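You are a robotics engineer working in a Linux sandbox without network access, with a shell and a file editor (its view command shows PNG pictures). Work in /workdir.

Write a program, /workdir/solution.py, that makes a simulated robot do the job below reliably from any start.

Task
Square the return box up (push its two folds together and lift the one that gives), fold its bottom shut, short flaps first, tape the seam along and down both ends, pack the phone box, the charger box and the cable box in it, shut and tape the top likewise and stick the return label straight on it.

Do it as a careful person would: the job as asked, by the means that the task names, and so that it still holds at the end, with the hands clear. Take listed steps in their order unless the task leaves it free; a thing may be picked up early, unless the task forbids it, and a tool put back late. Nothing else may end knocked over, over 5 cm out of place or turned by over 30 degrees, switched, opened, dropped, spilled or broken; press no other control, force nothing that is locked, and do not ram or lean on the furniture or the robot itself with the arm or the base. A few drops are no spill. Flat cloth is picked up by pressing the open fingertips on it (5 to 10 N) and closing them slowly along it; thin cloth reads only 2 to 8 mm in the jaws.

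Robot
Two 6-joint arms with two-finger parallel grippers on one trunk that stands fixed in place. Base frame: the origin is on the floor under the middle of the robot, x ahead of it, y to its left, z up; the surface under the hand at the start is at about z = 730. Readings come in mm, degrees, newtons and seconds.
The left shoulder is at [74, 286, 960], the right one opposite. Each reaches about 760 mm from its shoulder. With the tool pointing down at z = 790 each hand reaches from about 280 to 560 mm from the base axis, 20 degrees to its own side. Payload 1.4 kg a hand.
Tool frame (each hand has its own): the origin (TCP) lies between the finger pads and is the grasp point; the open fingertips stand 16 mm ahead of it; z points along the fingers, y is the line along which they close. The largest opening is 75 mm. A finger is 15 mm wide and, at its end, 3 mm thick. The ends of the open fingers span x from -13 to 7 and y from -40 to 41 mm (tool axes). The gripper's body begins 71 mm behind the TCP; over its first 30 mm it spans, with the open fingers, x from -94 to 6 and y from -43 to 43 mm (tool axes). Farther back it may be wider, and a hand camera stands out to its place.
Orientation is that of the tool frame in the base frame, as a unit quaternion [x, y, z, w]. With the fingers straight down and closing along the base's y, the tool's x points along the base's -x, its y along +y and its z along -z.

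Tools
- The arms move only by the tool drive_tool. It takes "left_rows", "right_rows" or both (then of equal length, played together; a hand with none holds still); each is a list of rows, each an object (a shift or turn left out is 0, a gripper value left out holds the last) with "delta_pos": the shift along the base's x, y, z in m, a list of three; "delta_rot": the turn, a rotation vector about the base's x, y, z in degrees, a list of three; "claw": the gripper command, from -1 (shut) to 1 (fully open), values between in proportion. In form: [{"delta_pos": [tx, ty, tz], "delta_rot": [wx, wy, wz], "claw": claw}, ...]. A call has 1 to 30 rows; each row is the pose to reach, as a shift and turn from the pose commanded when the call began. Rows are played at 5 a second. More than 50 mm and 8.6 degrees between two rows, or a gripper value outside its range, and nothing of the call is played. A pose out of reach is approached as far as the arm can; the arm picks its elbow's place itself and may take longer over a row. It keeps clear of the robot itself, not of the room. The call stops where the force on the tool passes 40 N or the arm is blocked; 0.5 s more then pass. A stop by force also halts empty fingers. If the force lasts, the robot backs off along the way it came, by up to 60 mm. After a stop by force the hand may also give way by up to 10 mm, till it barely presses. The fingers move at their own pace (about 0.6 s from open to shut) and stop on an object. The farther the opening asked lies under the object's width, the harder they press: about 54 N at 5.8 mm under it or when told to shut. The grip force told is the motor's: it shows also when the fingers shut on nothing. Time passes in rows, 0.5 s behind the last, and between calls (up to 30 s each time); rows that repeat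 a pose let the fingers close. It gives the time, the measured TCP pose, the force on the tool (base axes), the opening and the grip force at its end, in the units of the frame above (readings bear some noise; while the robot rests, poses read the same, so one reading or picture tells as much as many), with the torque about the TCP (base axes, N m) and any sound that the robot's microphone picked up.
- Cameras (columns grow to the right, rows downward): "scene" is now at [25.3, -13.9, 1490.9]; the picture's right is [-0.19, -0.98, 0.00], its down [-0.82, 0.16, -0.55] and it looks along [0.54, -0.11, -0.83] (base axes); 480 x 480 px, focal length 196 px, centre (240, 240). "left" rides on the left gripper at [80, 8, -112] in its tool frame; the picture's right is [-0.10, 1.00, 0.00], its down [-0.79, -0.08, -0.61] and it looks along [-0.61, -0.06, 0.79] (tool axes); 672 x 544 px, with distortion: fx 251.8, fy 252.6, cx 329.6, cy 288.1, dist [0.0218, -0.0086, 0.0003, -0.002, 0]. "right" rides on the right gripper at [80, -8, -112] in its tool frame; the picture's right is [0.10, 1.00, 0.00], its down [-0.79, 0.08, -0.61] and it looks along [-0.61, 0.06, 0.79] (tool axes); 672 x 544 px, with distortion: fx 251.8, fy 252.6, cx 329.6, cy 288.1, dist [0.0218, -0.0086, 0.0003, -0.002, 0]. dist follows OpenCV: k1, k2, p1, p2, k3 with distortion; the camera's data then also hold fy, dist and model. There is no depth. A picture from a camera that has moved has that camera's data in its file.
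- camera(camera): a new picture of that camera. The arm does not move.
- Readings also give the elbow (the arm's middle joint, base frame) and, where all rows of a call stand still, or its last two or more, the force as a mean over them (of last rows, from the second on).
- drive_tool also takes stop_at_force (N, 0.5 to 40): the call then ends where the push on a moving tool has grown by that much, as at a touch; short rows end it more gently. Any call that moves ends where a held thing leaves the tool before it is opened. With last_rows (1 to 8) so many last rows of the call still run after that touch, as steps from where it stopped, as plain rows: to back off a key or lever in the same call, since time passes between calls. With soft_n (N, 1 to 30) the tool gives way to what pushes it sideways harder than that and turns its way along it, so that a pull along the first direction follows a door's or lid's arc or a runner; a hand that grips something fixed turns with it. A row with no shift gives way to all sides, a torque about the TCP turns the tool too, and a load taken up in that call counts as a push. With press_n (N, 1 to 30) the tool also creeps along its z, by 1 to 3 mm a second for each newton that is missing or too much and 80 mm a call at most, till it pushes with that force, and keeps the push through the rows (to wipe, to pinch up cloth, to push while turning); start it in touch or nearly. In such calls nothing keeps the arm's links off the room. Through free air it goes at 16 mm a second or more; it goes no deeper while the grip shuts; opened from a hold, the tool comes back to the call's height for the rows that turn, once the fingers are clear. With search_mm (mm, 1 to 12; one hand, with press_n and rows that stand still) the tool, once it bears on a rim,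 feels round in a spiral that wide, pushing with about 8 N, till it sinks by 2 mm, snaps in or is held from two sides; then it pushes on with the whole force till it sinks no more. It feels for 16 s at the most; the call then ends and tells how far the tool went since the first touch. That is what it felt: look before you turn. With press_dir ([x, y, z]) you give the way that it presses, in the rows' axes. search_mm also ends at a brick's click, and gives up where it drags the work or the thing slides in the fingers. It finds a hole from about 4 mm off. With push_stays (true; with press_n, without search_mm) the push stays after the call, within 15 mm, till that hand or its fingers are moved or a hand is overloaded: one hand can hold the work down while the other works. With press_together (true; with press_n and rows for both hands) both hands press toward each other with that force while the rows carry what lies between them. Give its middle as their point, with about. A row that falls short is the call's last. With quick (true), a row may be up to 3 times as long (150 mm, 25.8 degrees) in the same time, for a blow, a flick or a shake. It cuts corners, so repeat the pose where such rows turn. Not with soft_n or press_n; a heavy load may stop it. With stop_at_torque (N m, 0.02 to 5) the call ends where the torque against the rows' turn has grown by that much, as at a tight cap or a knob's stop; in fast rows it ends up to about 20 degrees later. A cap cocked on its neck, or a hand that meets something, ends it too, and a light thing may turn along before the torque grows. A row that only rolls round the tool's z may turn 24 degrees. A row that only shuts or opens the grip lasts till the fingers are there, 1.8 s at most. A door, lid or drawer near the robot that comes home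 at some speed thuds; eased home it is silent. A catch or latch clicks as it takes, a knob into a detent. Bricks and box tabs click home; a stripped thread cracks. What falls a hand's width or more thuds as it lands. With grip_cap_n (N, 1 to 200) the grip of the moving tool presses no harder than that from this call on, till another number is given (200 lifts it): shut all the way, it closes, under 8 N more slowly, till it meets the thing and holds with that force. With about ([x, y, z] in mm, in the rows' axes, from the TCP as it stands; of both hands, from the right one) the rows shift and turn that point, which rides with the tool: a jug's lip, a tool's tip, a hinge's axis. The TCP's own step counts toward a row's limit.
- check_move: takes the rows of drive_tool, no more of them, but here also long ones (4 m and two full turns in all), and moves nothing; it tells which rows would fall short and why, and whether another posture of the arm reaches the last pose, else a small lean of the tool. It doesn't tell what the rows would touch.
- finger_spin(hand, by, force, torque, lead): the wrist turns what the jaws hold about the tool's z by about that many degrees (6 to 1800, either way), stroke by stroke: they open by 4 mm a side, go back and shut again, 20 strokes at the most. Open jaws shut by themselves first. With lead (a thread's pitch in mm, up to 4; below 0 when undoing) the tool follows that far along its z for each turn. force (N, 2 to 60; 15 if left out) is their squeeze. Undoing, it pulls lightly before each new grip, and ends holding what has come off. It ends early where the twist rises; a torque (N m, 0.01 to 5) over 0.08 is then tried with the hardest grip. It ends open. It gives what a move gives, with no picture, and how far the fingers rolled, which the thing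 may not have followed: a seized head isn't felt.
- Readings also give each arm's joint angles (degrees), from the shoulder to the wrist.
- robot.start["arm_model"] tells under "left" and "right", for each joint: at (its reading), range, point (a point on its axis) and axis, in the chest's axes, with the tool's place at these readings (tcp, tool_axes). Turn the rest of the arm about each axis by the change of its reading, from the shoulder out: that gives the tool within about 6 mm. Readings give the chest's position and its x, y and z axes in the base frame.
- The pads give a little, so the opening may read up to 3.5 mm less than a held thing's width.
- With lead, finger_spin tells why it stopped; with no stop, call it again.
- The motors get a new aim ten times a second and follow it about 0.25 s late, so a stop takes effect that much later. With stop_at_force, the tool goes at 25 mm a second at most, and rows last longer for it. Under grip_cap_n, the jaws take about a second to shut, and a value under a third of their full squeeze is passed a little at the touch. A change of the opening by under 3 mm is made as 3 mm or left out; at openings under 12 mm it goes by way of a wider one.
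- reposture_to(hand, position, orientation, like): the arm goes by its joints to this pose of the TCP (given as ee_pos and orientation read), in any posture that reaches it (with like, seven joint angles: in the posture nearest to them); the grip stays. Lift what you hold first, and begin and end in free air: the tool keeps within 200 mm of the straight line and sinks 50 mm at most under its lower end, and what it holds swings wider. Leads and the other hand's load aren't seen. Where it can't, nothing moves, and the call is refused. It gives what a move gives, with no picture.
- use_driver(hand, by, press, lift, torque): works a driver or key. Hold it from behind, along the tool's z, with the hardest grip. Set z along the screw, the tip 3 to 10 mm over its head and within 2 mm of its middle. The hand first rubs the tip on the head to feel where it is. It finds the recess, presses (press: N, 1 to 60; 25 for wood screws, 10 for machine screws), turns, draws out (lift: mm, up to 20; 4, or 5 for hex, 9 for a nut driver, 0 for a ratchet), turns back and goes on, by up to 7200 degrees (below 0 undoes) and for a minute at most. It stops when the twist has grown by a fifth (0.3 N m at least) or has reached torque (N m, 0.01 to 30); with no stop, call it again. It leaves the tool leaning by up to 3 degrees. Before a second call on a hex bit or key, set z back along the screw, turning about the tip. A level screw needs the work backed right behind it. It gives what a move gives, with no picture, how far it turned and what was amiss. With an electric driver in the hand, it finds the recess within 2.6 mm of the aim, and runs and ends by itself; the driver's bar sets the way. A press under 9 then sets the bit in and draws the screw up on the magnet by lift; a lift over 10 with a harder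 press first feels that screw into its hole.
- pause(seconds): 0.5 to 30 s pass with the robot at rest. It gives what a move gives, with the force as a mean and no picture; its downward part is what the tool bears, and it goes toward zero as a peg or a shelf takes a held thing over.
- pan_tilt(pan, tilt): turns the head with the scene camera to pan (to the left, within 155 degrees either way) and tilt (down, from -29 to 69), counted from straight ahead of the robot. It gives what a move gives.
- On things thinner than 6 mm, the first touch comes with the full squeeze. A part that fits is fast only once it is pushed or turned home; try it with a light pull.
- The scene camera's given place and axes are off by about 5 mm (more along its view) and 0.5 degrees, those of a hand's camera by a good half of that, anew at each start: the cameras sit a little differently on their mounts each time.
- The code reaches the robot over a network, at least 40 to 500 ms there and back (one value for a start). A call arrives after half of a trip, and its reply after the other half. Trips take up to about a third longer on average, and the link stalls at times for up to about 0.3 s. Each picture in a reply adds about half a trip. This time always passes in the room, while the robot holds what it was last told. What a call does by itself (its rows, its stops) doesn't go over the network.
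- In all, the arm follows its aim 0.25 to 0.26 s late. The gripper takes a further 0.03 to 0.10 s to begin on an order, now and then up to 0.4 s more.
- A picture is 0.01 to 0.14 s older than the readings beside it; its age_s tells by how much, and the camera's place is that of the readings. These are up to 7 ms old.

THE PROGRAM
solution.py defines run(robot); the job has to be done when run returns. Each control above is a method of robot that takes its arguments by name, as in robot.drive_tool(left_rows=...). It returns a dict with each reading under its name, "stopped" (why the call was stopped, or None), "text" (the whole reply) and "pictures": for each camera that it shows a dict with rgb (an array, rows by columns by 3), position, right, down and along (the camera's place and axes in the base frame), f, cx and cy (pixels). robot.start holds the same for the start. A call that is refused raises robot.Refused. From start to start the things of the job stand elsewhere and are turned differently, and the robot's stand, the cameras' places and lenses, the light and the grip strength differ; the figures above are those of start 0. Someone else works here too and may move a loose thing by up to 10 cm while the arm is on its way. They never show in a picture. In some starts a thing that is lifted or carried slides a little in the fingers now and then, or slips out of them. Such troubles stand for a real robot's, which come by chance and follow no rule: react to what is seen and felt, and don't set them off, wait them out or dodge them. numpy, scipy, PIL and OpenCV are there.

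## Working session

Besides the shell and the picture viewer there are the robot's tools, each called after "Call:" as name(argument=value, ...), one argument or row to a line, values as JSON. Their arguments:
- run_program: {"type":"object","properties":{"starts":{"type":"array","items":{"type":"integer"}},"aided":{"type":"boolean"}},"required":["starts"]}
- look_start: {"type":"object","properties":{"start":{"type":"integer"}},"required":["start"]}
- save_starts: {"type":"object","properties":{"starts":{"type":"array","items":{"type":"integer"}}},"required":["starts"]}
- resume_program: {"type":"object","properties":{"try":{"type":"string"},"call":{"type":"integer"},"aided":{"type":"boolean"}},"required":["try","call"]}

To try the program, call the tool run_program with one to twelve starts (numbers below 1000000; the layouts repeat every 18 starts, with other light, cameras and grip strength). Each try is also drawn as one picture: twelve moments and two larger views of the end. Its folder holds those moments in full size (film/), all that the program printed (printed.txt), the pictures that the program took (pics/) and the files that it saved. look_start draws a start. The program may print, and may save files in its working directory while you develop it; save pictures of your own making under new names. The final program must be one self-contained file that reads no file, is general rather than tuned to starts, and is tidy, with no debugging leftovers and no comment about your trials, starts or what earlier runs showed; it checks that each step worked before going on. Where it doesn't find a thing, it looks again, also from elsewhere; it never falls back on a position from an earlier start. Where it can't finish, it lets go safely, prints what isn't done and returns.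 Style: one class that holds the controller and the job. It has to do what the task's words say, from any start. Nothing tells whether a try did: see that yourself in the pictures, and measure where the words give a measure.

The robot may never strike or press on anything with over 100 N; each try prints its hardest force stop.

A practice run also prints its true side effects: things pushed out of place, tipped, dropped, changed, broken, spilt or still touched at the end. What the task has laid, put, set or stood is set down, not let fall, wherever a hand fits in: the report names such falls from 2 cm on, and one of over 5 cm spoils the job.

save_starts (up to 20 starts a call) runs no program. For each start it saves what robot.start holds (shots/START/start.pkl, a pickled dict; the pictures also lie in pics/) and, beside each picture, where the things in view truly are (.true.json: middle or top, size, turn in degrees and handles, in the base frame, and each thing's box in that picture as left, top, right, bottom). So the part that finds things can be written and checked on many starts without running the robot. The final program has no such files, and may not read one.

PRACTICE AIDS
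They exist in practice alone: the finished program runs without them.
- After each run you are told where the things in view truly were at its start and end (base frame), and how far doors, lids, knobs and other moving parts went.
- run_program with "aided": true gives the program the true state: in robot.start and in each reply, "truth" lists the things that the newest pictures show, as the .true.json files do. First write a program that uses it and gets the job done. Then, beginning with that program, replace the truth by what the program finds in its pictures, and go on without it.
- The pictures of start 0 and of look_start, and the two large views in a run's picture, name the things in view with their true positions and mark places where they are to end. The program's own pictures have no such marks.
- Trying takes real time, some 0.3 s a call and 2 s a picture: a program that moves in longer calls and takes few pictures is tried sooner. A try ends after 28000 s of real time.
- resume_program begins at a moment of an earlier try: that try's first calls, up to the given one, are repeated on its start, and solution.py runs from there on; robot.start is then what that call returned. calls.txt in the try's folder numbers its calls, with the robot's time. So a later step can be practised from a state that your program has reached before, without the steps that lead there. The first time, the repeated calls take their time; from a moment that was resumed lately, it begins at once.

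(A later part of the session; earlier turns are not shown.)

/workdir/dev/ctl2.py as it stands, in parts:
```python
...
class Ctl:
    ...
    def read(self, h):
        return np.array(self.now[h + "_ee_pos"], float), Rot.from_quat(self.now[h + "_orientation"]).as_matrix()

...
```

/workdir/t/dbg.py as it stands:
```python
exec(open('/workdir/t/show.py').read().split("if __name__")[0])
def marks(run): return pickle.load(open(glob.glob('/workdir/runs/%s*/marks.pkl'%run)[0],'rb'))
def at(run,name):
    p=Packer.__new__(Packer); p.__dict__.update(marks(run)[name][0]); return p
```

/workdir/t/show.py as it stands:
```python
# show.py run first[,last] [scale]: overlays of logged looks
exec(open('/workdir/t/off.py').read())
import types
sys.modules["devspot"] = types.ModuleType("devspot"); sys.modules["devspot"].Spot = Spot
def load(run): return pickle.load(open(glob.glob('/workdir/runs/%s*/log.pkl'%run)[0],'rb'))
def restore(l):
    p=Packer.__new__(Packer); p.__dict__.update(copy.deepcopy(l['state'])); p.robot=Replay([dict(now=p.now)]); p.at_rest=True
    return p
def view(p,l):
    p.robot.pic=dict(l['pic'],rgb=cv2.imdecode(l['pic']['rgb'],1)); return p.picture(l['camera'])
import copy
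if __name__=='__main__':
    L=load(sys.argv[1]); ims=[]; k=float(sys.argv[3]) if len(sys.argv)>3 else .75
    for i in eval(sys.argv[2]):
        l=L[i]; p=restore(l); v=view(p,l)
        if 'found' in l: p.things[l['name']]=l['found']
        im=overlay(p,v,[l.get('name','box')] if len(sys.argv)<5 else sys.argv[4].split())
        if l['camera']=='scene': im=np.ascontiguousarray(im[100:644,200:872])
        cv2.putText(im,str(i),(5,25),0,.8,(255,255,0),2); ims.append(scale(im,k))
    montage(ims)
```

Call:
run_program(
  starts=[36,37,39,42,44,7],
  aided=true,
)

```text
start 36: the program ran to its end; ended at 1228 s after 632 calls; force stops 0; side effects: none; picture: runs/108_start36/film.png
truly, at the start (base frame, mm): phone box middle [428.0, 156.0, 745.0], turned 108.0 degrees; return box inside top [496.0, -292.0, 803.0], turned -90.0 degrees; charger box middle [393.0, -133.0, 747.0], turned 3.0 degrees; cable box middle [475.0, 35.0, 743.0], turned -9.0 degrees; return label middle [695.0, -27.0, 805.0], turned -95.0 degrees; return box left bottom flap middle [459.0, -267.0, 738.0], turned to 0.0 degrees (shut 90.0, open 0.0); return box front bottom flap middle [455.0, -292.0, 732.0], turned to 0.0 degrees (shut 90.0, open 0.0); return box back bottom flap middle [454.0, -432.0, 741.0], turned to 0.0 degrees (shut 90.0, open 0.0); return box left wall middle [536.0, -267.0, 738.0], turned to 2.0 degrees (shut 90.0, open 0.0); return box right bottom flap middle [458.0, -457.0, 734.0], turned to -0.0 degrees (shut 90.0, open 0.0); return box back wall middle [535.0, -432.0, 741.0], turned to 178.0 degrees (shut 90.0, open 0.0); return box left top flap middle [613.0, -267.0, 738.0], turned to 0.0 degrees (shut 90.0, open 0.0); return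 box front top flap middle [617.0, -292.0, 732.0], turned to 0.0 degrees (shut 90.0, open 0.0); return box back top flap middle [617.0, -432.0, 741.0], turned to 0.0 degrees (shut 90.0, open 0.0); red tape gun middle [519.0, -645.0, 759.0], turned 6.0 degrees
truly, at the end (base frame, mm): return box middle [481.0, -100.0, 777.0], turned -48.0 degrees; return label middle [445.0, -135.0, 825.0], turned -138.0 degrees; red tape gun middle [520.0, -648.0, 759.0], turned 6.0 degrees; return box back top flap middle [400.0, -172.0, 823.0], turned to 90.2 degrees (shut 90.0, open 0.0)
truly, parts that move: return box left bottom flap turns from 90 (shut) to 0 (open) degrees: 0 at the start, 0 to 116.8 on the way, 89.7 at the end; return box front bottom flap turns from 90 (shut) to 0 (open) degrees: 0 at the start, -0.7 to 90.3 on the way, 90 at the end; return box back bottom flap turns from 90 (shut) to 0 (open) degrees: 0 at the start, -28.6 to 90.3 on the way, 90 at the end; return box left wall turns from 90 (shut) to 0 (open) degrees: 2 at the start, 2 to 135 on the way, 89.8 at the end; return box right bottom flap turns from 90 (shut) to 0 (open) degrees: -0 at the start, -0 to 112.2 on the way, 89.7 at the end; return box back wall turns from 90 (shut) to 0 (open) degrees: 178 at the start, 45 to 178 on the way, 90.2 at the end; return box left top flap turns from 90 (shut) to 0 (open) degrees: 0 at the start, 0 to 103.3 on the way, 89.9 at the end; return box front top flap turns from 90 (shut) to 0 (open) degrees: 0 at the start, -20.2 to 90.3 on the way, 90.2 at the end
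@ survey0 0 gauge [-0.3 -2.1  0.1] share 0.88
@ square_up0 53 @ stand_up0 180 @ crease0 198 @ seal0 267 @ lay_down0 332 @ stand_up1 350 look#70 box  476 -132 -77 90 -1 1 2 0 | err 19 3 12 180 -1 1 1 -1 | exp 1 0 0 | 0.96 78
@ phone0 368 @ charger0 385 @ cable0 402 @ crease1 419 @ seal1 504 @ peel_label0 569 @ lay_label0 587 @ press_label0 600 @ put_gun_back0 616 The box is folded, packed, taped and labelled.
end 632 t1228 cpu 45 pics 131 10:59:28 11:29:11

start 37: the program ran to its end; ended at 556 s after 309 calls; force stops 0; side effects: none; picture: runs/108_start37/film.png
truly, at the start (base frame, mm): return box middle [358.0, -168.0, 732.0], turned -122.0 degrees; phone box middle [478.0, 89.0, 745.0], turned -159.0 degrees; return box inside top [325.0, -147.0, 803.0], turned -122.0 degrees; charger box middle [328.0, 98.0, 747.0], turned -152.0 degrees; cable box middle [525.0, 236.0, 743.0], turned -3.0 degrees; return label middle [622.0, 25.0, 805.0], turned -89.0 degrees; return box left wall middle [371.0, -147.0, 738.0], turned to 2.0 degrees (shut 90.0, open 0.0); return box back wall middle [283.0, -286.0, 741.0], turned to 178.0 degrees (shut 90.0, open 0.0); return box left top flap middle [437.0, -188.0, 738.0], turned to 0.0 degrees (shut 90.0, open 0.0); return box front top flap middle [427.0, -211.0, 732.0], turned to 0.0 degrees (shut 90.0, open 0.0); return box left bottom flap middle [306.0, -106.0, 738.0], turned to 0.0 degrees (shut 90.0, open 0.0); return box front bottom flap middle [289.0, -125.0, 732.0], turned to 0.0 degrees (shut 90.0, open 0.0); return box back top flap middle [352.0, -330.0, 741.0], turned to 0.0 degrees (shut 90.0, open 0.0); return box back bottom flap middle [215.0, -243.0, 741.0], turned to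 0.0 degrees (shut 90.0, open 0.0); label feeder middle [648.0, 26.0, 767.0], turned -89.0 degrees; red tape gun middle [462.0, -545.0, 759.0], turned -10.0 degrees
truly, at the end (base frame, mm): return box middle [326.0, -168.0, 876.0], turned -81.0 degrees; phone box middle [339.0, 216.0, 745.0], turned -179.0 degrees; charger box middle [339.0, 303.0, 747.0], turned -179.0 degrees; cable box middle [525.0, 236.0, 743.0], turned -3.0 degrees; return label middle [622.0, 25.0, 805.0], turned -89.0 degrees; return box front bottom flap middle [404.0, -156.0, 889.0], turned to -19.3 degrees (shut 90.0, open 0.0); return box left bottom flap middle [372.0, -101.0, 808.0], turned to 70.0 degrees (shut 90.0, open 0.0); return box left wall middle [314.0, -76.0, 804.0], turned to 86.0 degrees (shut 90.0, open 0.0); red tape gun middle [411.0, -534.0, 759.0], turned 44.0 degrees; label feeder middle [648.0, 26.0, 767.0], turned -89.0 degrees; return box right bottom flap middle [394.0, -227.0, 803.0], turned to 66.2 degrees (shut 90.0, open 0.0); return box back bottom flap middle [411.0, -164.0, 733.0], turned to -2.6 degrees (shut 90.0, open 0.0); return box right wall middle [343.0, -268.0, 804.0], turned to 86.0 degrees (shut 90.0, open 0.0); return box right top flap middle [267.0, -280.0, 803.0], turned to 0.1 degrees (shut 90.0, open 0.0); return box front top flap middle [246.0, -180.0, 874.0], turned to 1.0 degrees (shut 90.0, open 0.0); return box left top flap middle [237.0, -88.0, 803.0], turned to 0.4 degrees (shut 90.0, open 0.0)
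truly, parts that move: return box left wall turns from 90 (shut) to 0 (open) degrees: 2 at the start, 2 to 135 on the way, 86 at the end; return box back wall turns from 90 (shut) to 0 (open) degrees: 178 at the start, 45 to 178 on the way, 94 at the end; return box left top flap turns from 90 (shut) to 0 (open) degrees: 0 at the start, 0 to 0.5 on the way, 0.4 at the end; return box front top flap turns from 90 (shut) to 0 (open) degrees: 0 at the start, -0.9 to 1.5 on the way, 1 at the end; return box left bottom flap turns from 90 (shut) to 0 (open) degrees: 0 at the start, 0 to 117.7 on the way, 70 at the end; return box front bottom flap turns from 90 (shut) to 0 (open) degrees: 0 at the start, -41.5 to 22.2 on the way, -19.3 at the end; return box back top flap turns from 90 (shut) to 0 (open) degrees: 0 at the start, -0.2 to 10.5 on the way, 1.3 at the end; return box back bottom flap turns from 90 (shut) to 0 (open) degrees: 0 at the start, -29.1 to 6 on the way, -2.6 at the end
@ survey0 0 gauge [-12.4  -1.7  -0.3] share 0.86
@ square_up0 53 look#25 gun  439 -555 -10 | err -7 -6 0 | exp 8 11 -1 | 0.90 104
look#26 gun  385 -541 43 | err -11 -3 -1 | exp 5 -2 4 | 0.66 111
@ stand_up0 152 @ crease0 170 look#43 box FAIL 480 -212 -64 89 86 86 42 -3 | err 122 -42 18 68 16 20 61 -1 | exp 0 0 0 | 0.17 272
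TROUBLE 221 RuntimeError('the box is not where it should be') ['crease:1383', 'see_box:1171', 'look:1835', 'look:960']
   review 0.48 l 89 -1 1 2 0; 0.40 l 2 0 0 0 0; l[-2 1 0] w51.8 r[0 1 2] w74.9
@ crease1 237 look#50 box FAIL 480 -212 -64 89 86 86 42 -3 | err 122 -42 18 68 16 20 61 -1 | exp 0 0 0 | 0.30 142
look#51 box FAIL 480 -212 -64 89 86 86 42 -3 | err 122 -42 18 68 16 20 61 -1 | exp 0 0 0 | 0.14 302
TROUBLE 243 RuntimeError('the box has been moved') ['crease:1386', 'fold_long:1355', 'approach:1177', 'confirm_box:1188']
   review 0.46 l 89 -1 1 3 0; 0.40 l 2 0 0 0 0; l[-1 1 1] w66.6 r[-1 1 1] w74.9
@ crease2 259 look#58 box FAIL 480 -212 -64 89 86 86 42 -3 | err 122 -42 18 68 16 20 61 -1 | exp 0 0 0 | 0.26 145
look#59 box FAIL 480 -212 -64 89 86 86 42 -3 | err 122 -42 18 68 16 20 61 -1 | exp 0 0 0 | 0.10 299
TROUBLE 265 RuntimeError('the box has been moved') ['crease:1386', 'fold_long:1355', 'approach:1177', 'confirm_box:1188']
   review 0.44 l 89 -1 0 3 0; 0.41 l 2 0 0 0 0; l[-1 1 1] w66.6 r[-2 0 2] w74.9
@ crease3 281 look#66 box FAIL 480 -212 -64 89 86 86 42 -3 | err 122 -42 18 68 16 20 61 -1 | exp 0 0 0 | 0.26 146
look#67 box FAIL 480 -212 -64 89 86 86 42 -3 | err 122 -42 18 68 16 20 61 -1 | exp 0 0 0 | 0.12 273
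TROUBLE 287 RuntimeError('the box has been moved') ['crease:1386', 'fold_long:1355', 'approach:1177', 'confirm_box:1188']
   review 0.45 l 89 -2 0 3 0; 0.42 l 2 0 0 0 0; l[-1 2 1] w66.6 r[1 0 2] w74.9
@ crease4 303 look#74 box FAIL 480 -212 -64 89 86 86 42 -3 | err 122 -42 18 68 16 20 61 -1 | exp 0 0 0 | 0.31 142
look#75 box FAIL 480 -212 -64 89 86 86 42 -3 | err 122 -42 18 68 16 20 61 -1 | exp 0 0 0 | 0.12 307
TROUBLE 309 RuntimeError('the box has been moved') ['crease:1386', 'fold_long:1355', 'approach:1177', 'confirm_box:1188']
ERR 309 KeyboardInterrupt() [('script', 1886), ('work', 1671), ('attempt', 1865)]
end 309 t555 cpu 45 pics 78 10:59:57 11:12:04

start 39: the program ran to its end; ended at 1360 s after 727 calls; force stops 0; side effects: none; picture: runs/108_start39/film.png
truly, at the start (base frame, mm): phone box middle [564.0, 112.0, 745.0], turned -26.0 degrees; return box inside top [482.0, -200.0, 803.0], turned -119.0 degrees; charger box middle [406.0, -47.0, 747.0], turned -159.0 degrees; cable box middle [563.0, -55.0, 743.0], turned -8.0 degrees; return label middle [701.0, -34.0, 805.0], turned -94.0 degrees; return box back bottom flap middle [379.0, -303.0, 741.0], turned to 0.0 degrees (shut 90.0, open 0.0); return box right bottom flap middle [370.0, -327.0, 734.0], turned to -0.0 degrees (shut 90.0, open 0.0); return box back wall middle [450.0, -342.0, 741.0], turned to 178.0 degrees (shut 90.0, open 0.0); return box front bottom flap middle [445.0, -180.0, 732.0], turned to 0.0 degrees (shut 90.0, open 0.0); return box left bottom flap middle [461.0, -160.0, 738.0], turned to 0.0 degrees (shut 90.0, open 0.0); return box left wall middle [529.0, -197.0, 738.0], turned to 2.0 degrees (shut 90.0, open 0.0); return box back top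 flap middle [522.0, -381.0, 741.0], turned to 0.0 degrees (shut 90.0, open 0.0); return box front top flap middle [588.0, -258.0, 732.0], turned to 0.0 degrees (shut 90.0, open 0.0); return box left top flap middle [597.0, -234.0, 738.0], turned to 0.0 degrees (shut 90.0, open 0.0); red tape gun middle [503.0, -582.0, 759.0], turned -13.0 degrees; box leaflet middle [799.0, -345.0, 863.0], turned -86.0 degrees
truly, at the end (base frame, mm): return box middle [494.0, -102.0, 777.0], turned -44.0 degrees; return label middle [465.0, -139.0, 825.0], turned -135.0 degrees; red tape gun middle [508.0, -589.0, 759.0], turned -13.0 degrees; return box back top flap middle [419.0, -180.0, 823.0], turned to 90.1 degrees (shut 90.0, open 0.0)
truly, parts that move: return box back bottom flap turns from 90 (shut) to 0 (open) degrees: 0 at the start, -28.8 to 90.2 on the way, 90 at the end; return box right bottom flap turns from 90 (shut) to 0 (open) degrees: -0 at the start, -0 to 122.5 on the way, 89.7 at the end; return box back wall turns from 90 (shut) to 0 (open) degrees: 178 at the start, 45 to 178 on the way, 90.3 at the end; return box front bottom flap turns from 90 (shut) to 0 (open) degrees: 0 at the start, -0.6 to 90.3 on the way, 90 at the end; return box left bottom flap turns from 90 (shut) to 0 (open) degrees: 0 at the start, 0 to 116.7 on the way, 89.7 at the end; return box left wall turns from 90 (shut) to 0 (open) degrees: 2 at the start, 2 to 135 on the way, 89.7 at the end; return box back top flap turns from 90 (shut) to 0 (open) degrees: 0 at the start, -10.5 to 90.3 on the way, 90.1 at the end; return box front top flap turns from 90 (shut) to 0 (open) degrees: 0 at the start, -21.7 to 90.3 on the way, 90.2 at the end
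@ survey0 0 gauge [-9.9 -4.4  0.9] share 0.89
@ square_up0 53   ! 60 drive_tool [('stopped', 'stopped in row 6 (left hand): the held thing left the tool; the commanded pose is now the measured one')]
TROUBLE 62 RuntimeError('stopped in row 6 (left hand): the held thing left the tool; the commanded pose is now the measured one') ['carry:1003', 'travel:637', 'go:518', 'play:547']
   review 0.94 l 2 0 0 0 0; 0.91 l 2 0 0 0 0; l[-2 1 1] w22.0 r[0 1 2] w75.0
@ square_up1 78 @ stand_up0 203 look#45 box  432 -39 -88 86 -1 3 -1 -1 | err 9 0 0 0 -1 3 -2 -1 | exp -8 0 -1 | 0.96 77
@ crease0 221 @ seal0 290 @ lay_down0 355 @ stand_up1 373 look#75 box  486 -127 -78 90 -3 1 -1 -1 | err 24 4 11 180 -3 1 -3 -2 | exp -2 0 1 | 1.00 73
@ phone0 391 @ charger0 408 @ cable0 425 @ crease1 442 @ seal1 527 TROUBLE 577 RuntimeError('the right hand cannot reach its aim') ['seal:1487', 'tape:1461', 'travel:626']
   review 0.91 s 90 85 84 49 54; 0.78 s 90 93 92 92 84; l[-1 0 0] w22.0 r[2 -1 3] w59.8
@ seal2 599 @ peel_label0 664 @ lay_label0 682 @ press_label0 695 @ put_gun_back0 711 The box is folded, packed, taped and labelled.
end 727 t1360 cpu 53 pics 144 10:59:56 11:31:14

start 42: the program ran to its end; ended at 1223 s after 630 calls; force stops 0; side effects: none; picture: runs/108_start42/film.png
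truly, at the start (base frame, mm): phone box middle [638.0, 191.0, 745.0], turned -12.0 degrees; return box inside top [376.0, -199.0, 804.0], turned -94.0 degrees; charger box middle [382.0, 44.0, 747.0], turned 104.0 degrees; cable box middle [536.0, -25.0, 743.0], turned -6.0 degrees; return label middle [661.0, 28.0, 805.0], turned -90.0 degrees; return box left bottom flap middle [340.0, -171.0, 738.0], turned to 0.0 degrees (shut 90.0, open 0.0); return box front bottom flap middle [334.0, -196.0, 732.0], turned to 0.0 degrees (shut 90.0, open 0.0); return box left wall middle [417.0, -176.0, 738.0], turned to 2.0 degrees (shut 90.0, open 0.0); return box back bottom flap middle [325.0, -336.0, 741.0], turned to 0.0 degrees (shut 90.0, open 0.0); return box left top flap middle [494.0, -181.0, 738.0], turned to 0.0 degrees (shut 90.0, open 0.0); return box back wall middle [406.0, -341.0, 741.0], turned to 178.0 degrees (shut 90.0, open 0.0); return box front top flap middle [496.0, -206.0, 732.0], turned to 0.0 degrees (shut 90.0, open 0.0); return box back top flap middle [488.0, -346.0, 741.0], turned to 0.0 degrees (shut 90.0, open 0.0)
truly, at the end (base frame, mm): return box middle [492.0, -96.0, 777.0], turned -48.0 degrees; return label middle [459.0, -134.0, 825.0], turned -138.0 degrees; red tape gun middle [540.0, -566.0, 759.0], turned 25.0 degrees; return box back top flap middle [412.0, -169.0, 823.0], turned to 89.9 degrees (shut 90.0, open 0.0)
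truly, parts that move: return box left bottom flap turns from 90 (shut) to 0 (open) degrees: 0 at the start, 0 to 117.4 on the way, 89.7 at the end; return box front bottom flap turns from 90 (shut) to 0 (open) degrees: 0 at the start, -0.7 to 90.3 on the way, 90 at the end; return box left wall turns from 90 (shut) to 0 (open) degrees: 2 at the start, 2 to 135 on the way, 89.8 at the end; return box back bottom flap turns from 90 (shut) to 0 (open) degrees: 0 at the start, -28.8 to 90.3 on the way, 90 at the end; return box left top flap turns from 90 (shut) to 0 (open) degrees: 0 at the start, 0 to 103.3 on the way, 89.7 at the end; return box back wall turns from 90 (shut) to 0 (open) degrees: 178 at the start, 45 to 178 on the way, 90.2 at the end; return box front top flap turns from 90 (shut) to 0 (open) degrees: 0 at the start, -21.9 to 90 on the way, 90 at the end; return box back top flap turns from 90 (shut) to 0 (open) degrees: 0 at the start, -10.7 to 90.1 on the way, 89.9 at the end
@ survey0 0 gauge [-8.4 -0.9 -0. ] share 0.86
@ square_up0 53 @ stand_up0 178 @ crease0 196 @ seal0 265 @ lay_down0 330 @ stand_up1 348 look#70 box  476 -128 -78 90 -1 1 2 -2 | err 20 4 12 180 -1 1 2 -3 | exp 2 0 0 | 0.97 69
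@ phone0 366 @ charger0 383 @ cable0 400 @ crease1 417 @ seal1 502 @ peel_label0 567 @ lay_label0 585 @ press_label0 598 @ put_gun_back0 614 The box is folded, packed, taped and labelled.
end 630 t1222 cpu 44 pics 131 10:59:29 11:29:04

start 44: the program ran to its end; ended at 1277 s after 674 calls; force stops 0; side effects: none; picture: runs/108_start44/film.png
truly, at the start (base frame, mm): return box middle [557.0, -230.0, 732.0], turned -109.0 degrees; phone box middle [513.0, 165.0, 745.0], turned 123.0 degrees; return box inside top [519.0, -217.0, 803.0], turned -109.0 degrees; charger box middle [379.0, -84.0, 747.0], turned 116.0 degrees; cable box middle [503.0, 0.0, 743.0], turned -99.0 degrees; return label middle [650.0, -8.0, 805.0], turned -107.0 degrees; return box back bottom flap middle [435.0, -336.0, 741.0], turned to 0.0 degrees (shut 90.0, open 0.0); return box front bottom flap middle [480.0, -204.0, 732.0], turned to 0.0 degrees (shut 90.0, open 0.0); return box left bottom flap middle [491.0, -181.0, 738.0], turned to 0.0 degrees (shut 90.0, open 0.0); return box back wall middle [512.0, -362.0, 741.0], turned to 178.0 degrees (shut 90.0, open 0.0); return box left wall middle [565.0, -206.0, 738.0], turned to 2.0 degrees (shut 90.0, open 0.0); return box back top flap middle [589.0, -388.0, 741.0], turned to 0.0 degrees (shut 90.0, open 0.0); return box front top flap middle [634.0, -256.0, 732.0], turned to 0.0 degrees (shut 90.0, open 0.0); return box left top flap middle [638.0, -231.0, 738.0], turned to 0.0 degrees (shut 90.0, open 0.0)
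truly, at the end (base frame, mm): return box middle [494.0, -125.0, 777.0], turned -50.0 degrees; return label middle [461.0, -159.0, 825.0], turned -141.0 degrees; red tape gun middle [529.0, -599.0, 759.0], turned -8.0 degrees; return box back top flap middle [413.0, -196.0, 823.0], turned to 89.9 degrees (shut 90.0, open 0.0); return box back wall middle [385.0, -219.0, 777.0], turned to 90.3 degrees (shut 90.0, open 0.0)
truly, parts that move: return box back bottom flap turns from 90 (shut) to 0 (open) degrees: 0 at the start, -29.4 to 90.3 on the way, 90 at the end; return box front bottom flap turns from 90 (shut) to 0 (open) degrees: 0 at the start, -0.8 to 90.3 on the way, 90 at the end; return box left bottom flap turns from 90 (shut) to 0 (open) degrees: 0 at the start, 0 to 117.5 on the way, 89.7 at the end; return box back wall turns from 90 (shut) to 0 (open) degrees: 178 at the start, 45 to 178 on the way, 90.3 at the end; return box left wall turns from 90 (shut) to 0 (open) degrees: 2 at the start, 2 to 135 on the way, 89.7 at the end; return box back top flap turns from 90 (shut) to 0 (open) degrees: 0 at the start, -10.8 to 90 on the way, 89.9 at the end; return box front top flap turns from 90 (shut) to 0 (open) degrees: 0 at the start, -20.6 to 90 on the way, 89.9 at the end; return box left top flap turns from 90 (shut) to 0 (open) degrees: 0 at the start, -0.8 to 103.3 on the way, 89.7 at the end
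@ survey0 0 gauge [-11.5  -2.7   1.3] share 0.88
@ square_up0 53 @ stand_up0 180 @ crease0 198 @ seal0 267 @ lay_down0 332 @ stand_up1 350 look#70 box  487 -132 -79 90 -3 1 1 -3 | err 23 2 11 180 -3 1 0 -3 | exp -1 1 1 | 0.98 84
@ phone0 368 @ charger0 385 @ cable0 402 @ crease1 419 @ seal1 504 @ peel_label0 569 @ lay_label0 629 @ press_label0 642 @ put_gun_back0 658 The box is folded, packed, taped and labelled.
end 674 t1277 cpu 47 pics 143 10:59:28 11:30:12

start 7: the program ran to its end; ended at 1396 s after 677 calls; force stops 0; side effects: none; picture: runs/108_start7/film.png
truly, at the start (base frame, mm): return box middle [505.0, -211.0, 732.0], turned -106.0 degrees; phone box middle [645.0, 193.0, 745.0], turned 156.0 degrees; return box inside top [467.0, -199.0, 803.0], turned -106.0 degrees; charger box middle [359.0, 53.0, 747.0], turned -37.0 degrees; cable box middle [525.0, 16.0, 743.0], turned -146.0 degrees; return label middle [647.0, 22.0, 805.0], turned -92.0 degrees; return box front bottom flap middle [427.0, -188.0, 732.0], turned to 0.0 degrees (shut 90.0, open 0.0); return box left bottom flap middle [438.0, -165.0, 738.0], turned to 0.0 degrees (shut 90.0, open 0.0); return box back bottom flap middle [388.0, -322.0, 741.0], turned to 0.0 degrees (shut 90.0, open 0.0); return box left wall middle [512.0, -187.0, 738.0], turned to 2.0 degrees (shut 90.0, open 0.0); return box back wall middle [466.0, -345.0, 741.0], turned to 178.0 degrees (shut 90.0, open 0.0); return box left top flap middle [587.0, -209.0, 738.0], turned to 0.0 degrees (shut 90.0, open 0.0); return box front top flap middle [583.0, -234.0, 732.0], turned to 0.0 degrees (shut 90.0, open 0.0); return box back top flap middle [544.0, -368.0, 741.0], turned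 to 0.0 degrees (shut 90.0, open 0.0); label feeder middle [673.0, 21.0, 767.0], turned -92.0 degrees
truly, at the end (base frame, mm): return box middle [485.0, -103.0, 777.0], turned -49.0 degrees; return label middle [451.0, -135.0, 825.0], turned -140.0 degrees; red tape gun middle [505.0, -581.0, 759.0], turned -6.0 degrees; return box back top flap middle [404.0, -174.0, 823.0], turned to 89.9 degrees (shut 90.0, open 0.0)
truly, parts that move: return box front bottom flap turns from 90 (shut) to 0 (open) degrees: 0 at the start, -0.9 to 90.3 on the way, 90 at the end; return box left bottom flap turns from 90 (shut) to 0 (open) degrees: 0 at the start, 0 to 117.7 on the way, 89.7 at the end; return box back bottom flap turns from 90 (shut) to 0 (open) degrees: 0 at the start, -28.7 to 90.3 on the way, 90 at the end; return box left wall turns from 90 (shut) to 0 (open) degrees: 2 at the start, 2 to 135 on the way, 89.8 at the end; return box back wall turns from 90 (shut) to 0 (open) degrees: 178 at the start, 45 to 178 on the way, 90.2 at the end; return box left top flap turns from 90 (shut) to 0 (open) degrees: 0 at the start, -1.5 to 103.3 on the way, 89.7 at the end; return box front top flap turns from 90 (shut) to 0 (open) degrees: 0 at the start, -19 to 90 on the way, 90 at the end; return box back top flap turns from 90 (shut) to 0 (open) degrees: 0 at the start, -11.1 to 90.2 on the way, 89.9 at the end
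@ survey0 0 gauge [-1.3 -0.4  0.4] share 0.89
@ square_up0 53 look#23 box  442 -168 -112 2 0 0 0 0 | err ? ? ? ? 0 ? 0 0 | exp -17 28 6 | 0.88 184
@ stand_up0 183 @ crease0 201 @ seal0 271 @ lay_down0 336 @ stand_up1 354 look#70 box  478 -128 -76 90 -2 0 2 -2 | err 18 3 11 180 -2 0 1 -3 | exp 1 1 1 | 0.95 77
@ phone0 372 @ charger0 389   ! 395 drive_tool [('stopped', 'stopped in row 4 (left hand): the held thing left the tool; the commanded pose is now the measured one')]
TROUBLE 397 RuntimeError('stopped in row 4 (left hand): the held thing left the tool; the commanded pose is now the measured one') ['pack:1540', 'shift:565', 'go:518', 'play:547']
   review 0.93 s 90 -1 0 0 1; 0.90 s 90 -1 0 -1 1; l[-1 0 0] w21.9 r[0 1 3] w47.7
@ charger1 413 @ cable0 430 @ crease1 447 @ seal1 532   ! 582 drive_tool [('stopped', 'stopped in row 6 (right hand): the held thing left the tool; the commanded pose is now the measured one')]
TROUBLE 584 RuntimeError('stopped in row 6 (right hand): the held thing left the tool; the commanded pose is now the measured one') ['tape:1462', 'lower:994', 'go:518', 'play:547']
   review 0.98 s 90 92 92 89 94; 0.94 s 90 90 90 90 95; l[-1 2 1] w21.9 r[1 0 3] w21.9
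@ seal2 600 @ peel_label0 614 @ lay_label0 632 @ press_label0 645 @ put_gun_back0 661 The box is folded, packed, taped and labelled.
end 677 t1396 cpu 53 pics 146 10:59:28 11:32:45
```

```bash
cd /workdir; sed -n '/@ square_up0/,/@ crease1/p' runs/108_start37/full.txt | cut -c1-190; echo; sed -n '/@ seal1/,/@ seal2/p' runs/108_start39/full.txt | cut -c1-170
```

```text
53 @ square_up0 t97 11:01:55
54 look#15 phone  468 83 -160 | err 2 -2 0 | exp -2 0 0 | 1.00 84
65 look#16 phone  330 210 180 | err 2 -2 -1 | exp 0 0 0 | 1.00 86
68 look#17 charger  317 92 -153 | err 0 -3 0 | exp 0 2 0 | 1.00 60
79 look#18 charger  330 300 180 | err 1 1 0 | exp 0 0 0 | 1.00 58
85 look#19 box  303 -233 -123 2 0 0 0 0 | err -4 -2 0 | exp 2 1 0 | 0.81 306
92    slid [-6.2  6.5 -0. ] [-4.3 -1.9 -0. ] l[2 9 5] w0.0 r[-4 3 2] w0.0
93    slid [-5.8  6.1 -0. ] [-4.2 -1.9 -0. ] l[4 17 5] w0.0 r[-8 5 1] w0.0
94    slid [-4.4  0.1 -0. ] [-4.5 -1.2 -0. ] l[2 21 6] w0.0 r[-11 8 2] w0.0
97 look#22 box  428 -146 -90 2 0 0 0 0 | err -2 -2 0 | exp -3 6 4 | 0.66 360
102 look#25 gun  439 -555 -10 | err -7 -6 0 | exp 8 11 -1 | 0.90 104
113 look#26 gun  385 -541 43 | err -11 -3 -1 | exp 5 -2 4 | 0.66 111
117 look#27 box  429 -147 -90 2 0 0 0 0 | err -1 -3 -1 | exp -1 1 0 | 0.89 336
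123 look#30 box  430 -144 -90 2 0 0 0 0 | err 0 0 -1 | exp -1 -3 0 | 1.00 110
127    touch l[-1 0 2] w0.0 r[2 0 0] w5.8
128    touch l[-1 0 2] w0.0 r[2 0 0] w5.8
129    touch l[-10 1 1] w0.0 r[3 1 -1] w5.8
130    touch l[2 -2 1] w0.0 r[-5 -1 -1] w5.8
131    sq 12 l[3 -2 1] w0.0 r[-1 -2 -2] w5.4
132    sq 15 l[4 -1 1] w0.0 r[-3 -4 -2] w5.1
133    sq 30 l[3 1 2] w0.0 r[-5 -4 1] w5.4
134    sq 50 l[2 0 1] w0.0 r[-4 -3 0] w5.8
135    sq 70 l[2 0 1] w0.0 r[-4 0 1] w5.8
136    sq 90 l[2 1 1] w0.0 r[-6 -1 2] w6.1
137    sq 108 l[2 1 2] w0.0 r[-6 -2 2] w6.1
148 look#31 box  431 -45 -91 86 1 3 2 0 | err -1 -2 0 0 1 3 2 0 | exp -3 -8 1 | 0.95 337
152 @ stand_up0 t254 11:05:14
153 look#34 box  432 -43 -90 85 1 4 2 0 | err 0 -1 0 -1 1 4 2 0 | exp -1 -2 0 | 0.96 82
157    at l[1 0 -2] w0.0 r[2 9 26] w2.9
158    bite l[1 0 -2] w0.0 r[2 1 1] w2.6
166 look#35 box  489 -195 -64 80 -1 3 3 -2 | err -2 -3 0 0 -1 3 2 -1 | exp -9 -17 0 | 0.81 308
170 @ crease0 t290 11:05:58
172 look#38 box  494 -193 -63 79 -1 2 3 -2 | err 4 -1 1 -2 -1 2 2 0 | exp -5 -2 -1 | 0.97 66
179    short l[-1 0 2] w2.6 r[9 0 3] w0.0
185 look#39 box  484 -184 -64 89 0 54 2 -3 | err -2 -2 0 0 0 2 2 -2 | exp 0 1 0 | 0.84 343
191 look#42 box  489 -182 -63 87 -2 52 -2 0 | err 3 0 0 -1 -2 0 -2 1 | exp -5 -2 -1 | 1.00 77
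198    short l[-4 -1 -5] w0.0 r[0 0 -1] w2.6
205    held l[2 0 -2] w0.0 r[5 -2 -4] w72.6
209    long l[4 15 54] w15.0 r[8 2 -5] w74.9
217 look#43 box FAIL 480 -212 -64 89 86 86 42 -3 | err 122 -42 18 68 16 20 61 -1 | exp 0 0 0 | 0.17 272
237    review 0.48 l 89 -1 1 2 0; 0.40 l 2 0 0 0 0; l[-2 1 0] w51.8 r[0 1 2] w74.9
237 @ crease1 t427 11:09:16

527 @ seal1 t1002 11:22:12
528 look#107 gun  387 -546 47 | err -1 -4 1 | exp 3 3 0 | 0.86 138
536 look#108 box  430 -148 -49 90 84 83 40 41 | err 2 1 -1 0 -2 -2 1 1 | exp -1 -1 0 | 0.98 45
540    hold l[5 -3 3] w32.2 r[-5 -1 5] w21.8
540    ready l[5 -3 3] w32.2 r[-5 -1 5] w21.8
540 inhand#109 gun  [-2.4  0.6 31.7 -2.2 -7.1 -1. ] true-mine uwz 3 -8 7 | 0.73 83
542 look#110 box  430 -148 -49 90 92 92 88 89 | err 2 1 -1 0 2 2 -2 -1 | exp -1 -1 0 | 1.00 53
544    roll (-135, -44, -20) [0. 0. 0.] l[5 -2 2] w32.2 r[-2 3 2] w21.8
545    roll (-120, -46, -20) [ 0. -2.  0.] l[5 -2 2] w32.2 r[-1 -2 1] w21.8
546    roll (-107, -46, -20, 4.5) [0. 0. 0.] l[5 -2 2] w32.2 r[4 1 2] w21.8
547    roll (-107, -30, -20, 4.5, -1) [ 0. -1.  0.] l[5 -2 2] w32.2 r[4 1 1] w21.8
548    roll (-107, -14, -20, 4, -1) [ 0. -1.  0.] l[4 -2 2] w32.2 r[3 0 2] w21.8
549    roll (-108, 0, -20, 2.5, -1) [ 0. -1.  0.] l[4 -2 2] w32.2 r[-40 -6 11] w21.8
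550    roll (-100, 15, -20, 1.2) [0. 3. 0.] l[4 -2 2] w32.2 r[-23 -3 2] w21.8
551    roll (-86, 16, -18, 0.8) [0. 3. 0.] l[4 -2 2] w32.2 r[-14 -1 3] w21.8
552    roll (-82, 13, -16, 0.8, 3.5) [0. 2. 0.] l[4 -2 2] w32.2 r[-13 -7 -7] w21.8
553    roll (-72, 13, -15, 1, 5.5) [0. 5. 0.] l[4 -2 2] w32.2 r[-11 -7 -7] w21.8
554    roll (-40, 13, -10, 1, 6) [ 0.  6. -7.] l[4 -2 2] w32.2 r[-9 -1 0] w21.8
555    roll (0, 13, -5, 1, 7) [ 0.  3. -7.] l[4 -2 2] w32.2 r[-6 0 0] w21.8
561    roll (45, 13, 15, 0, 6) [ 0.  1. -7.] l[0 1 8] w0.0 r[5 -3 0] w21.8
562    roll (82, 13, 35, 0, 5) [ 0.  2. -7.] l[0 1 8] w0.0 r[3 0 1] w21.8
564    roll (100, 13, 37, 0, 3) [ 0.  1. -6.] l[1 0 9] w0.0 r[-3 -3 -7] w21.8
565    roll (112, 4, 38, 0, 1.5) [ 0.  3. -6.] l[1 0 9] w0.0 r[-3 -5 -9] w21.8
566    roll (113, -12, 42, -1, 1.5) [ 0.  4. -6.] l[0 0 8] w0.0 r[4 -6 -5] w21.8
567    roll (111, -20, 46, -4, 1.5) [ 0.  5. -6.] l[0 0 8] w0.0 r[3 -5 -5] w21.8
568    roll (111, -30, 50, -6, 1.5) [ 0.  5. -6.] l[0 0 7] w0.0 r[2 -2 -3] w21.8
569    roll (111, -46, 50, -6.5, 1.5) [ 0.  3. -6.] l[0 0 7] w0.0 r[2 -1 -1] w21.8
570    roll (110, -46, 44, -6.5, 1.2) [ 0.  2. -6.] l[0 0 8] w0.0 r[1 -1 -1] w21.8
571    roll (110, -46, 38, -6.5, 1.2) [ 0.  2. -6.] l[1 2 8] w0.0 r[10 -5 2] w21.8
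572    roll (110, -46, 32, -6.5, 1.2) [ 0.  4. -6.] l[2 2 8] w0.0 r[7 -5 2] w21.8
573    roll (130, -44, 32) [ 0.  5. -6.] l[1 2 8] w0.0 r[-1 0 -2] w21.8
574    roll (122, 50, 15) [ 0.  2. -6.] l[1 2 8] w0.0 r[0 0 -1] w21.8
599    review 0.91 s 90 85 84 49 54; 0.78 s 90 93 92 92 84; l[-1 0 0] w22.0 r[2 -1 3] w59.8
599 @ seal2 t1126 11:25:13
```

View /workdir/runs/108_start37/film.png

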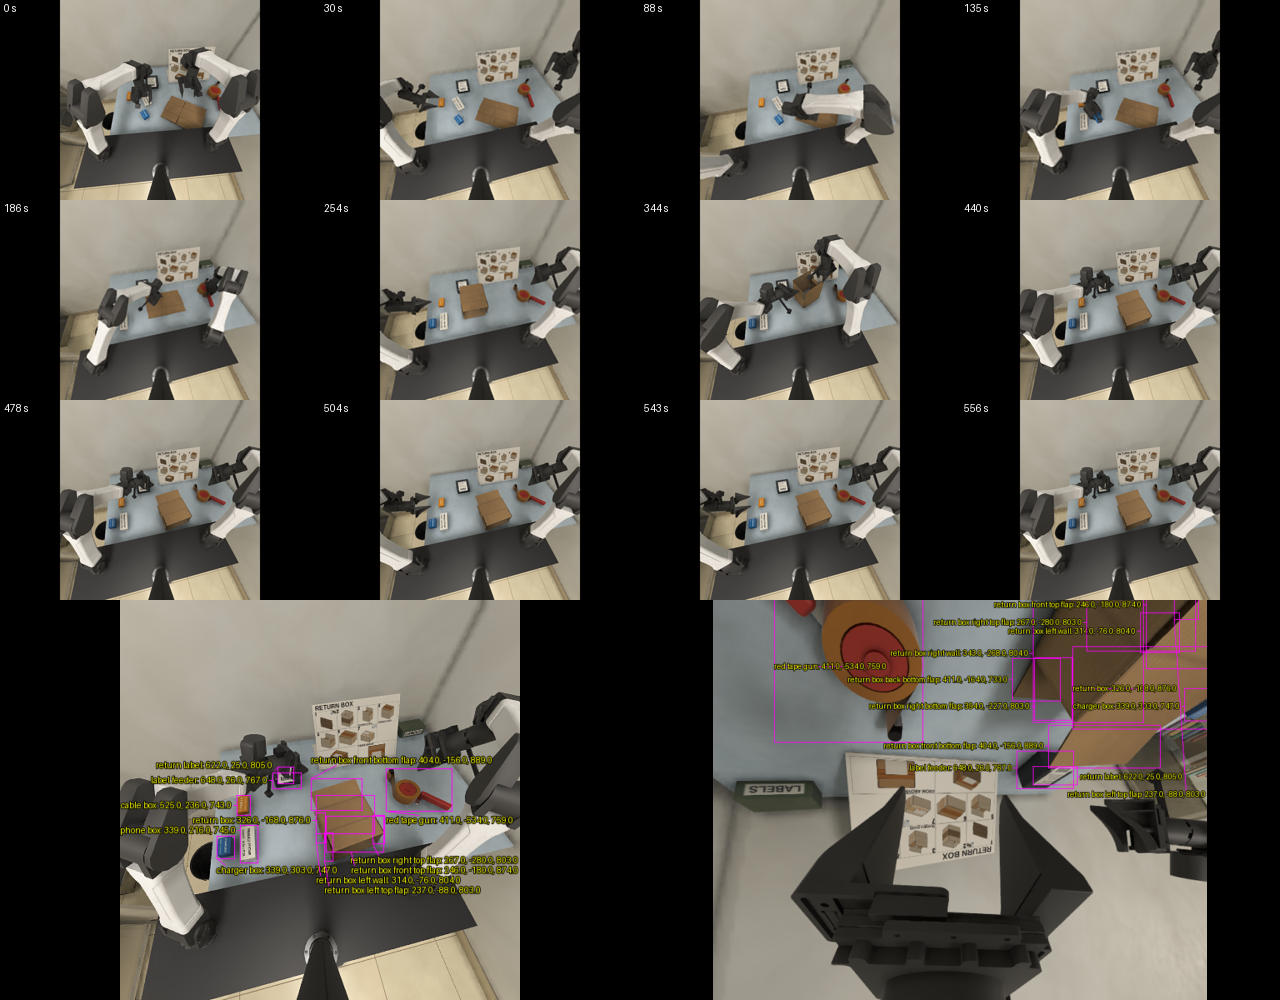

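```bash
cd /workdir; for d in runs/108_* runs/107_*; do echo $d; grep -h " short\| held\| long" $d/full.txt | awk '{printf "%s %s%s%s %s%s%s | ", $2,$3,","$4,","$5,$7,","$8,","$9} END {print ""}'; grep -h "look#.*gun" $d/full.txt | sed 's/.*err/err/; s/| exp[^|]*|//' | tr '\n' ';'; echo; done; cat > t/cal.py <<'EOF'
exec(open('/workdir/t/dbg.py').read())
for r in sys.argv[1:]:
    p=at(r,'square_up0'); print(r,{k:v.round(1) for k,v in p.offsets.items()},{k:v.round(1) for k,v in p.mounts.items()})
EOF
python3 t/cal.py 108_start37 108_start36 108_start39 108_start42 108_start44 108_start7
```

```text
runs/108_start36
short l[0,0,3] r[6,3,3] | short l[-8,1,-11] r[0,1,1] | held l[3,1,-1] r[4,-2,-4] | long l[0,-1,2] r[2,-6,-6] | long l[1,0,2] r[0,0,-1] | short l[-1,0,1] r[7,1,6] | short l[-3,0,0] r[0,0,3] | held l[1,0,0] r[4,-1,-3] | long l[-1,4,2] r[5,-1,-3] | long l[2,-3,2] r[1,1,-1] | 
err 3 -2 0  1.00 95;err 1 2 0  0.91 96;err -4 -3 -1  0.85 132;err -3 -3 -1  0.82 135;err 1 2 0  0.97 94;err 4 -2 0  0.97 95;
runs/108_start37
short l[-1,0,2] r[9,0,3] | short l[-4,-1,-5] r[0,0,-1] | held l[2,0,-2] r[5,-2,-4] | long l[4,15,54] r[8,2,-5] | 
err -7 -6 0  0.90 104;err -11 -3 -1  0.66 111;
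runs/108_start39
! 60,drive_tool,[('stopped', in,row,6 | short l[-2,0,1] r[7,3,1] | short l[-7,-1,-8] r[1,1,0] | held l[1,1,0] r[2,-2,-4] | long l[0,-4,5] r[6,-3,-12] | long l[1,0,3] r[3,1,-2] | short l[-1,0,2] r[6,2,9] | short l[-2,1,0] r[-2,0,4] | held l[2,-1,-1] r[4,0,-2] | long l[0,3,4] r[4,-1,-2] | long l[0,-3,3] r[3,1,0] | 
err 4 -7 0  0.92 106;err 3 2 0  0.94 100;err -2 -3 0  0.75 138;err -1 -4 1  0.86 138;err -2 -3 0  0.91 138;err 4 2 -1  0.93 105;err 3 -4 0  0.88 103;
runs/108_start42
short l[-2,-1,-1] r[8,3,7] | short l[-4,0,-5] r[1,1,0] | held l[0,-1,0] r[4,-1,-4] | long l[-1,3,2] r[4,-4,-5] | long l[1,-1,1] r[1,1,-2] | short l[-1,0,0] r[7,2,6] | short l[-3,2,-3] r[-1,0,3] | held l[2,0,-3] r[3,-1,-3] | long l[-1,5,1] r[3,-2,-3] | long l[2,-4,1] r[1,-1,-3] | 
err 3 -4 0  0.97 107;err 2 0 0  0.89 100;err -3 -5 -1  0.85 138;err -3 -5 0  0.81 138;err 1 -2 0  0.98 98;err 6 -4 0  1.00 98;
runs/108_start44
short l[-1,0,2] r[9,4,11] | short l[-4,-2,-4] r[0,-1,0] | held l[2,0,-1] r[3,-2,-3] | long l[-1,-2,3] r[2,-2,-4] | long l[1,0,5] r[1,0,-2] | short l[-1,0,2] r[7,6,9] | short l[-3,0,1] r[-1,1,5] | held l[1,0,-3] r[1,-1,-3] | long l[-2,0,3] r[1,-1,-3] | long l[1,0,2] r[0,2,0] | 
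err 5 -4 -1  0.90 112;err 6 4 -1  0.83 110;err 0 -1 0  0.85 137;err 0 1 -1  0.81 135;err 3 2 0  0.84 99;err 7 -2 0  0.88 104;
runs/108_start7
short l[-2,-1,1] r[7,2,3] | short l[-4,-1,-5] r[0,1,2] | held l[2,0,-3] r[4,-2,-4] | long l[0,-1,3] r[2,-3,-5] | long l[1,0,2] r[2,2,-1] | ! 395,drive_tool,[('stopped', in,row,4 | short l[-1,-1,1] r[5,2,3] | short l[-3,1,1] r[0,0,3] | held l[1,1,-2] r[2,-3,-4] | long l[-2,3,2] r[2,-3,-5] | long l[1,-1,2] r[1,0,-2] | ! 582,drive_tool,[('stopped', in,row,6 | 
err 5 -2 0  0.88 106;err 5 5 0  0.92 101;err 0 2 0  0.80 138;err 1 3 1  0.79 136;err 4 5 0  0.93 111;err 6 -1 0  0.90 98;
runs/107_start2
short l[-1,0,2] r[7,3,3] | short l[-4,-1,-6] r[1,1,1] | held l[1,0,-1] r[1,-2,-1] | long l[0,1,3] r[1,-5,-3] | long l[1,2,2] r[-1,2,-1] | short l[-2,-1,1] r[7,3,7] | short l[-1,1,2] r[-1,2,3] | held l[0,-1,0] r[0,-5,-5] | long l[1,3,3] r[0,-4,-6] | long l[0,-1,0] r[1,0,-1] | 
err 7 1 0  0.89 116;err 5 2 0  0.79 107;err 3 2 0  0.82 134;err 3 2 0  0.82 134;err 3 3 1  0.79 134;err 3 2 0  0.81 134;err 3 3 1  0.82 136;
runs/107_start4
short l[-2,0,1] r[9,-1,2] | short l[-6,-1,-9] r[0,-1,0] | held l[2,0,-2] r[2,-2,-4] | long l[0,2,3] r[2,-6,-5] | long l[1,2,3] r[0,0,-2] | short l[0,0,0] r[8,-1,3] | short l[-2,1,-1] r[0,-2,3] | held l[2,-2,-2] r[2,-2,-4] | long l[0,7,2] r[2,-3,-4] | long l[1,1,3] r[0,0,-2] | 
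err 0 -4 0  0.92 108;err -4 1 -1  0.91 108;err -9 -3 -1  0.72 138;err -9 -3 0  0.70 138;err -4 2 0  0.94 103;err -4 -2 -1  0.66 106;
runs/107_start5
short l[-1,-1,1] r[9,2,11] | short l[-2,0,-3] r[-1,0,1] | held l[2,1,0] r[4,-2,-1] | long l[-1,-2,3] r[4,-4,-3] | long l[2,1,4] r[2,0,-1] | short l[0,0,4] r[9,1,9] | short l[-2,-1,2] r[1,1,4] | held l[1,0,-2] r[3,-3,-5] | long l[-1,1,6] r[4,-2,-5] | long l[0,-2,3] r[4,0,-4] | 
err 4 1 -1  0.98 91;err 3 1 0  0.99 93;err -1 -3 0  0.85 137;err 0 -3 0  0.89 132;err -1 -3 0  0.84 130;err 0 -4 1  0.86 136;
108_start37 {'left': array([ 0.4, -0.3, -0.3,  2.8, -0.5,  1.4]), 'right': array([-1.3,  0.2,  0.2,  4.8,  0.5,  1.7])} {'scene': array([ 1.3,  3.6, -0.9, -0.6,  0.2,  0.2]), 'left': array([1.7, 4.3, 4.3, 0.1, 0.2, 0.1]), 'right': array([ 2.7, -2.9,  7.6,  0.2, -0. , -0. ])}
108_start36 {'left': array([ 0.5, -0.1, -0.7,  0.2,  1. , -2.8]), 'right': array([ 0.1, -0. , -0.9,  1. ,  1.1,  3.4])} {'scene': array([-0.3, -0.6,  0.3,  0.1, -0.1, -0.1]), 'left': array([-1.9, -1.5, -0.7,  0. , -0. ,  0. ]), 'right': array([ 0.9,  0.2, -3.4,  0.1,  0.1, -0. ])}
108_start39 {'left': array([-0.9,  0. , -0.3,  3.7, -0.3, -0.9]), 'right': array([ 1.3,  0.6, -1.5,  2.6,  1.7, -2.8])} {'scene': array([ 0.2,  1.8,  1.9, -0.3,  0. , -0. ]), 'left': array([ 1. , -1.4,  2.6,  0. , -0. ,  0. ]), 'right': array([ 1.7, -1.1,  1.1,  0.1,  0.1, -0. ])}
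108_start42 {'left': array([ 1. , -0.3, -0.1,  1. ,  1.8,  0.5]), 'right': array([-0.4,  0.4, -1.1,  3.1,  0.6,  1.6])} {'scene': array([ 0.6, -0.5, -0.5,  0.1,  0.1,  0.1]), 'left': array([-2. , -0.7,  6.3,  0.1,  0.1,  0. ]), 'right': array([ 4.1, -4.1,  8.2,  0.1,  0.1,  0. ])}
108_start44 {'left': array([-1. ,  0.4, -0.8,  5.2,  1.6, -0.8]), 'right': array([ 1.2,  0.3, -1.3,  1.9,  0.2,  1.9])} {'scene': array([-1.8,  2.6,  1.2, -0.4, -0.3, -0.2]), 'left': array([ 2.2, -2.8,  6.8,  0.1, -0. ,  0.1]), 'right': array([ 0.6,  0.2, -0.4, -0.1,  0. , -0.1])}
108_start7 {'left': array([-0.8,  0.3, -1. ,  1.6, -1.2, -0.7]), 'right': array([ 0.2,  0.1, -0.7,  0.3, -0. ,  0.5])} {'scene': array([-0.3, -2.2, -1.7,  0.4, -0. , -0.1]), 'left': array([2.1, 3.3, 0.3, 0.2, 0.1, 0.1]), 'right': array([ 0.5,  1.3,  1.4, -0.1, -0.1, -0.2])}
```

```bash
cd /workdir; python3 t/show.py 108_start37 '22,23,24,25,26,27,39,40,41' 0.7
```

```text
(no output)
```

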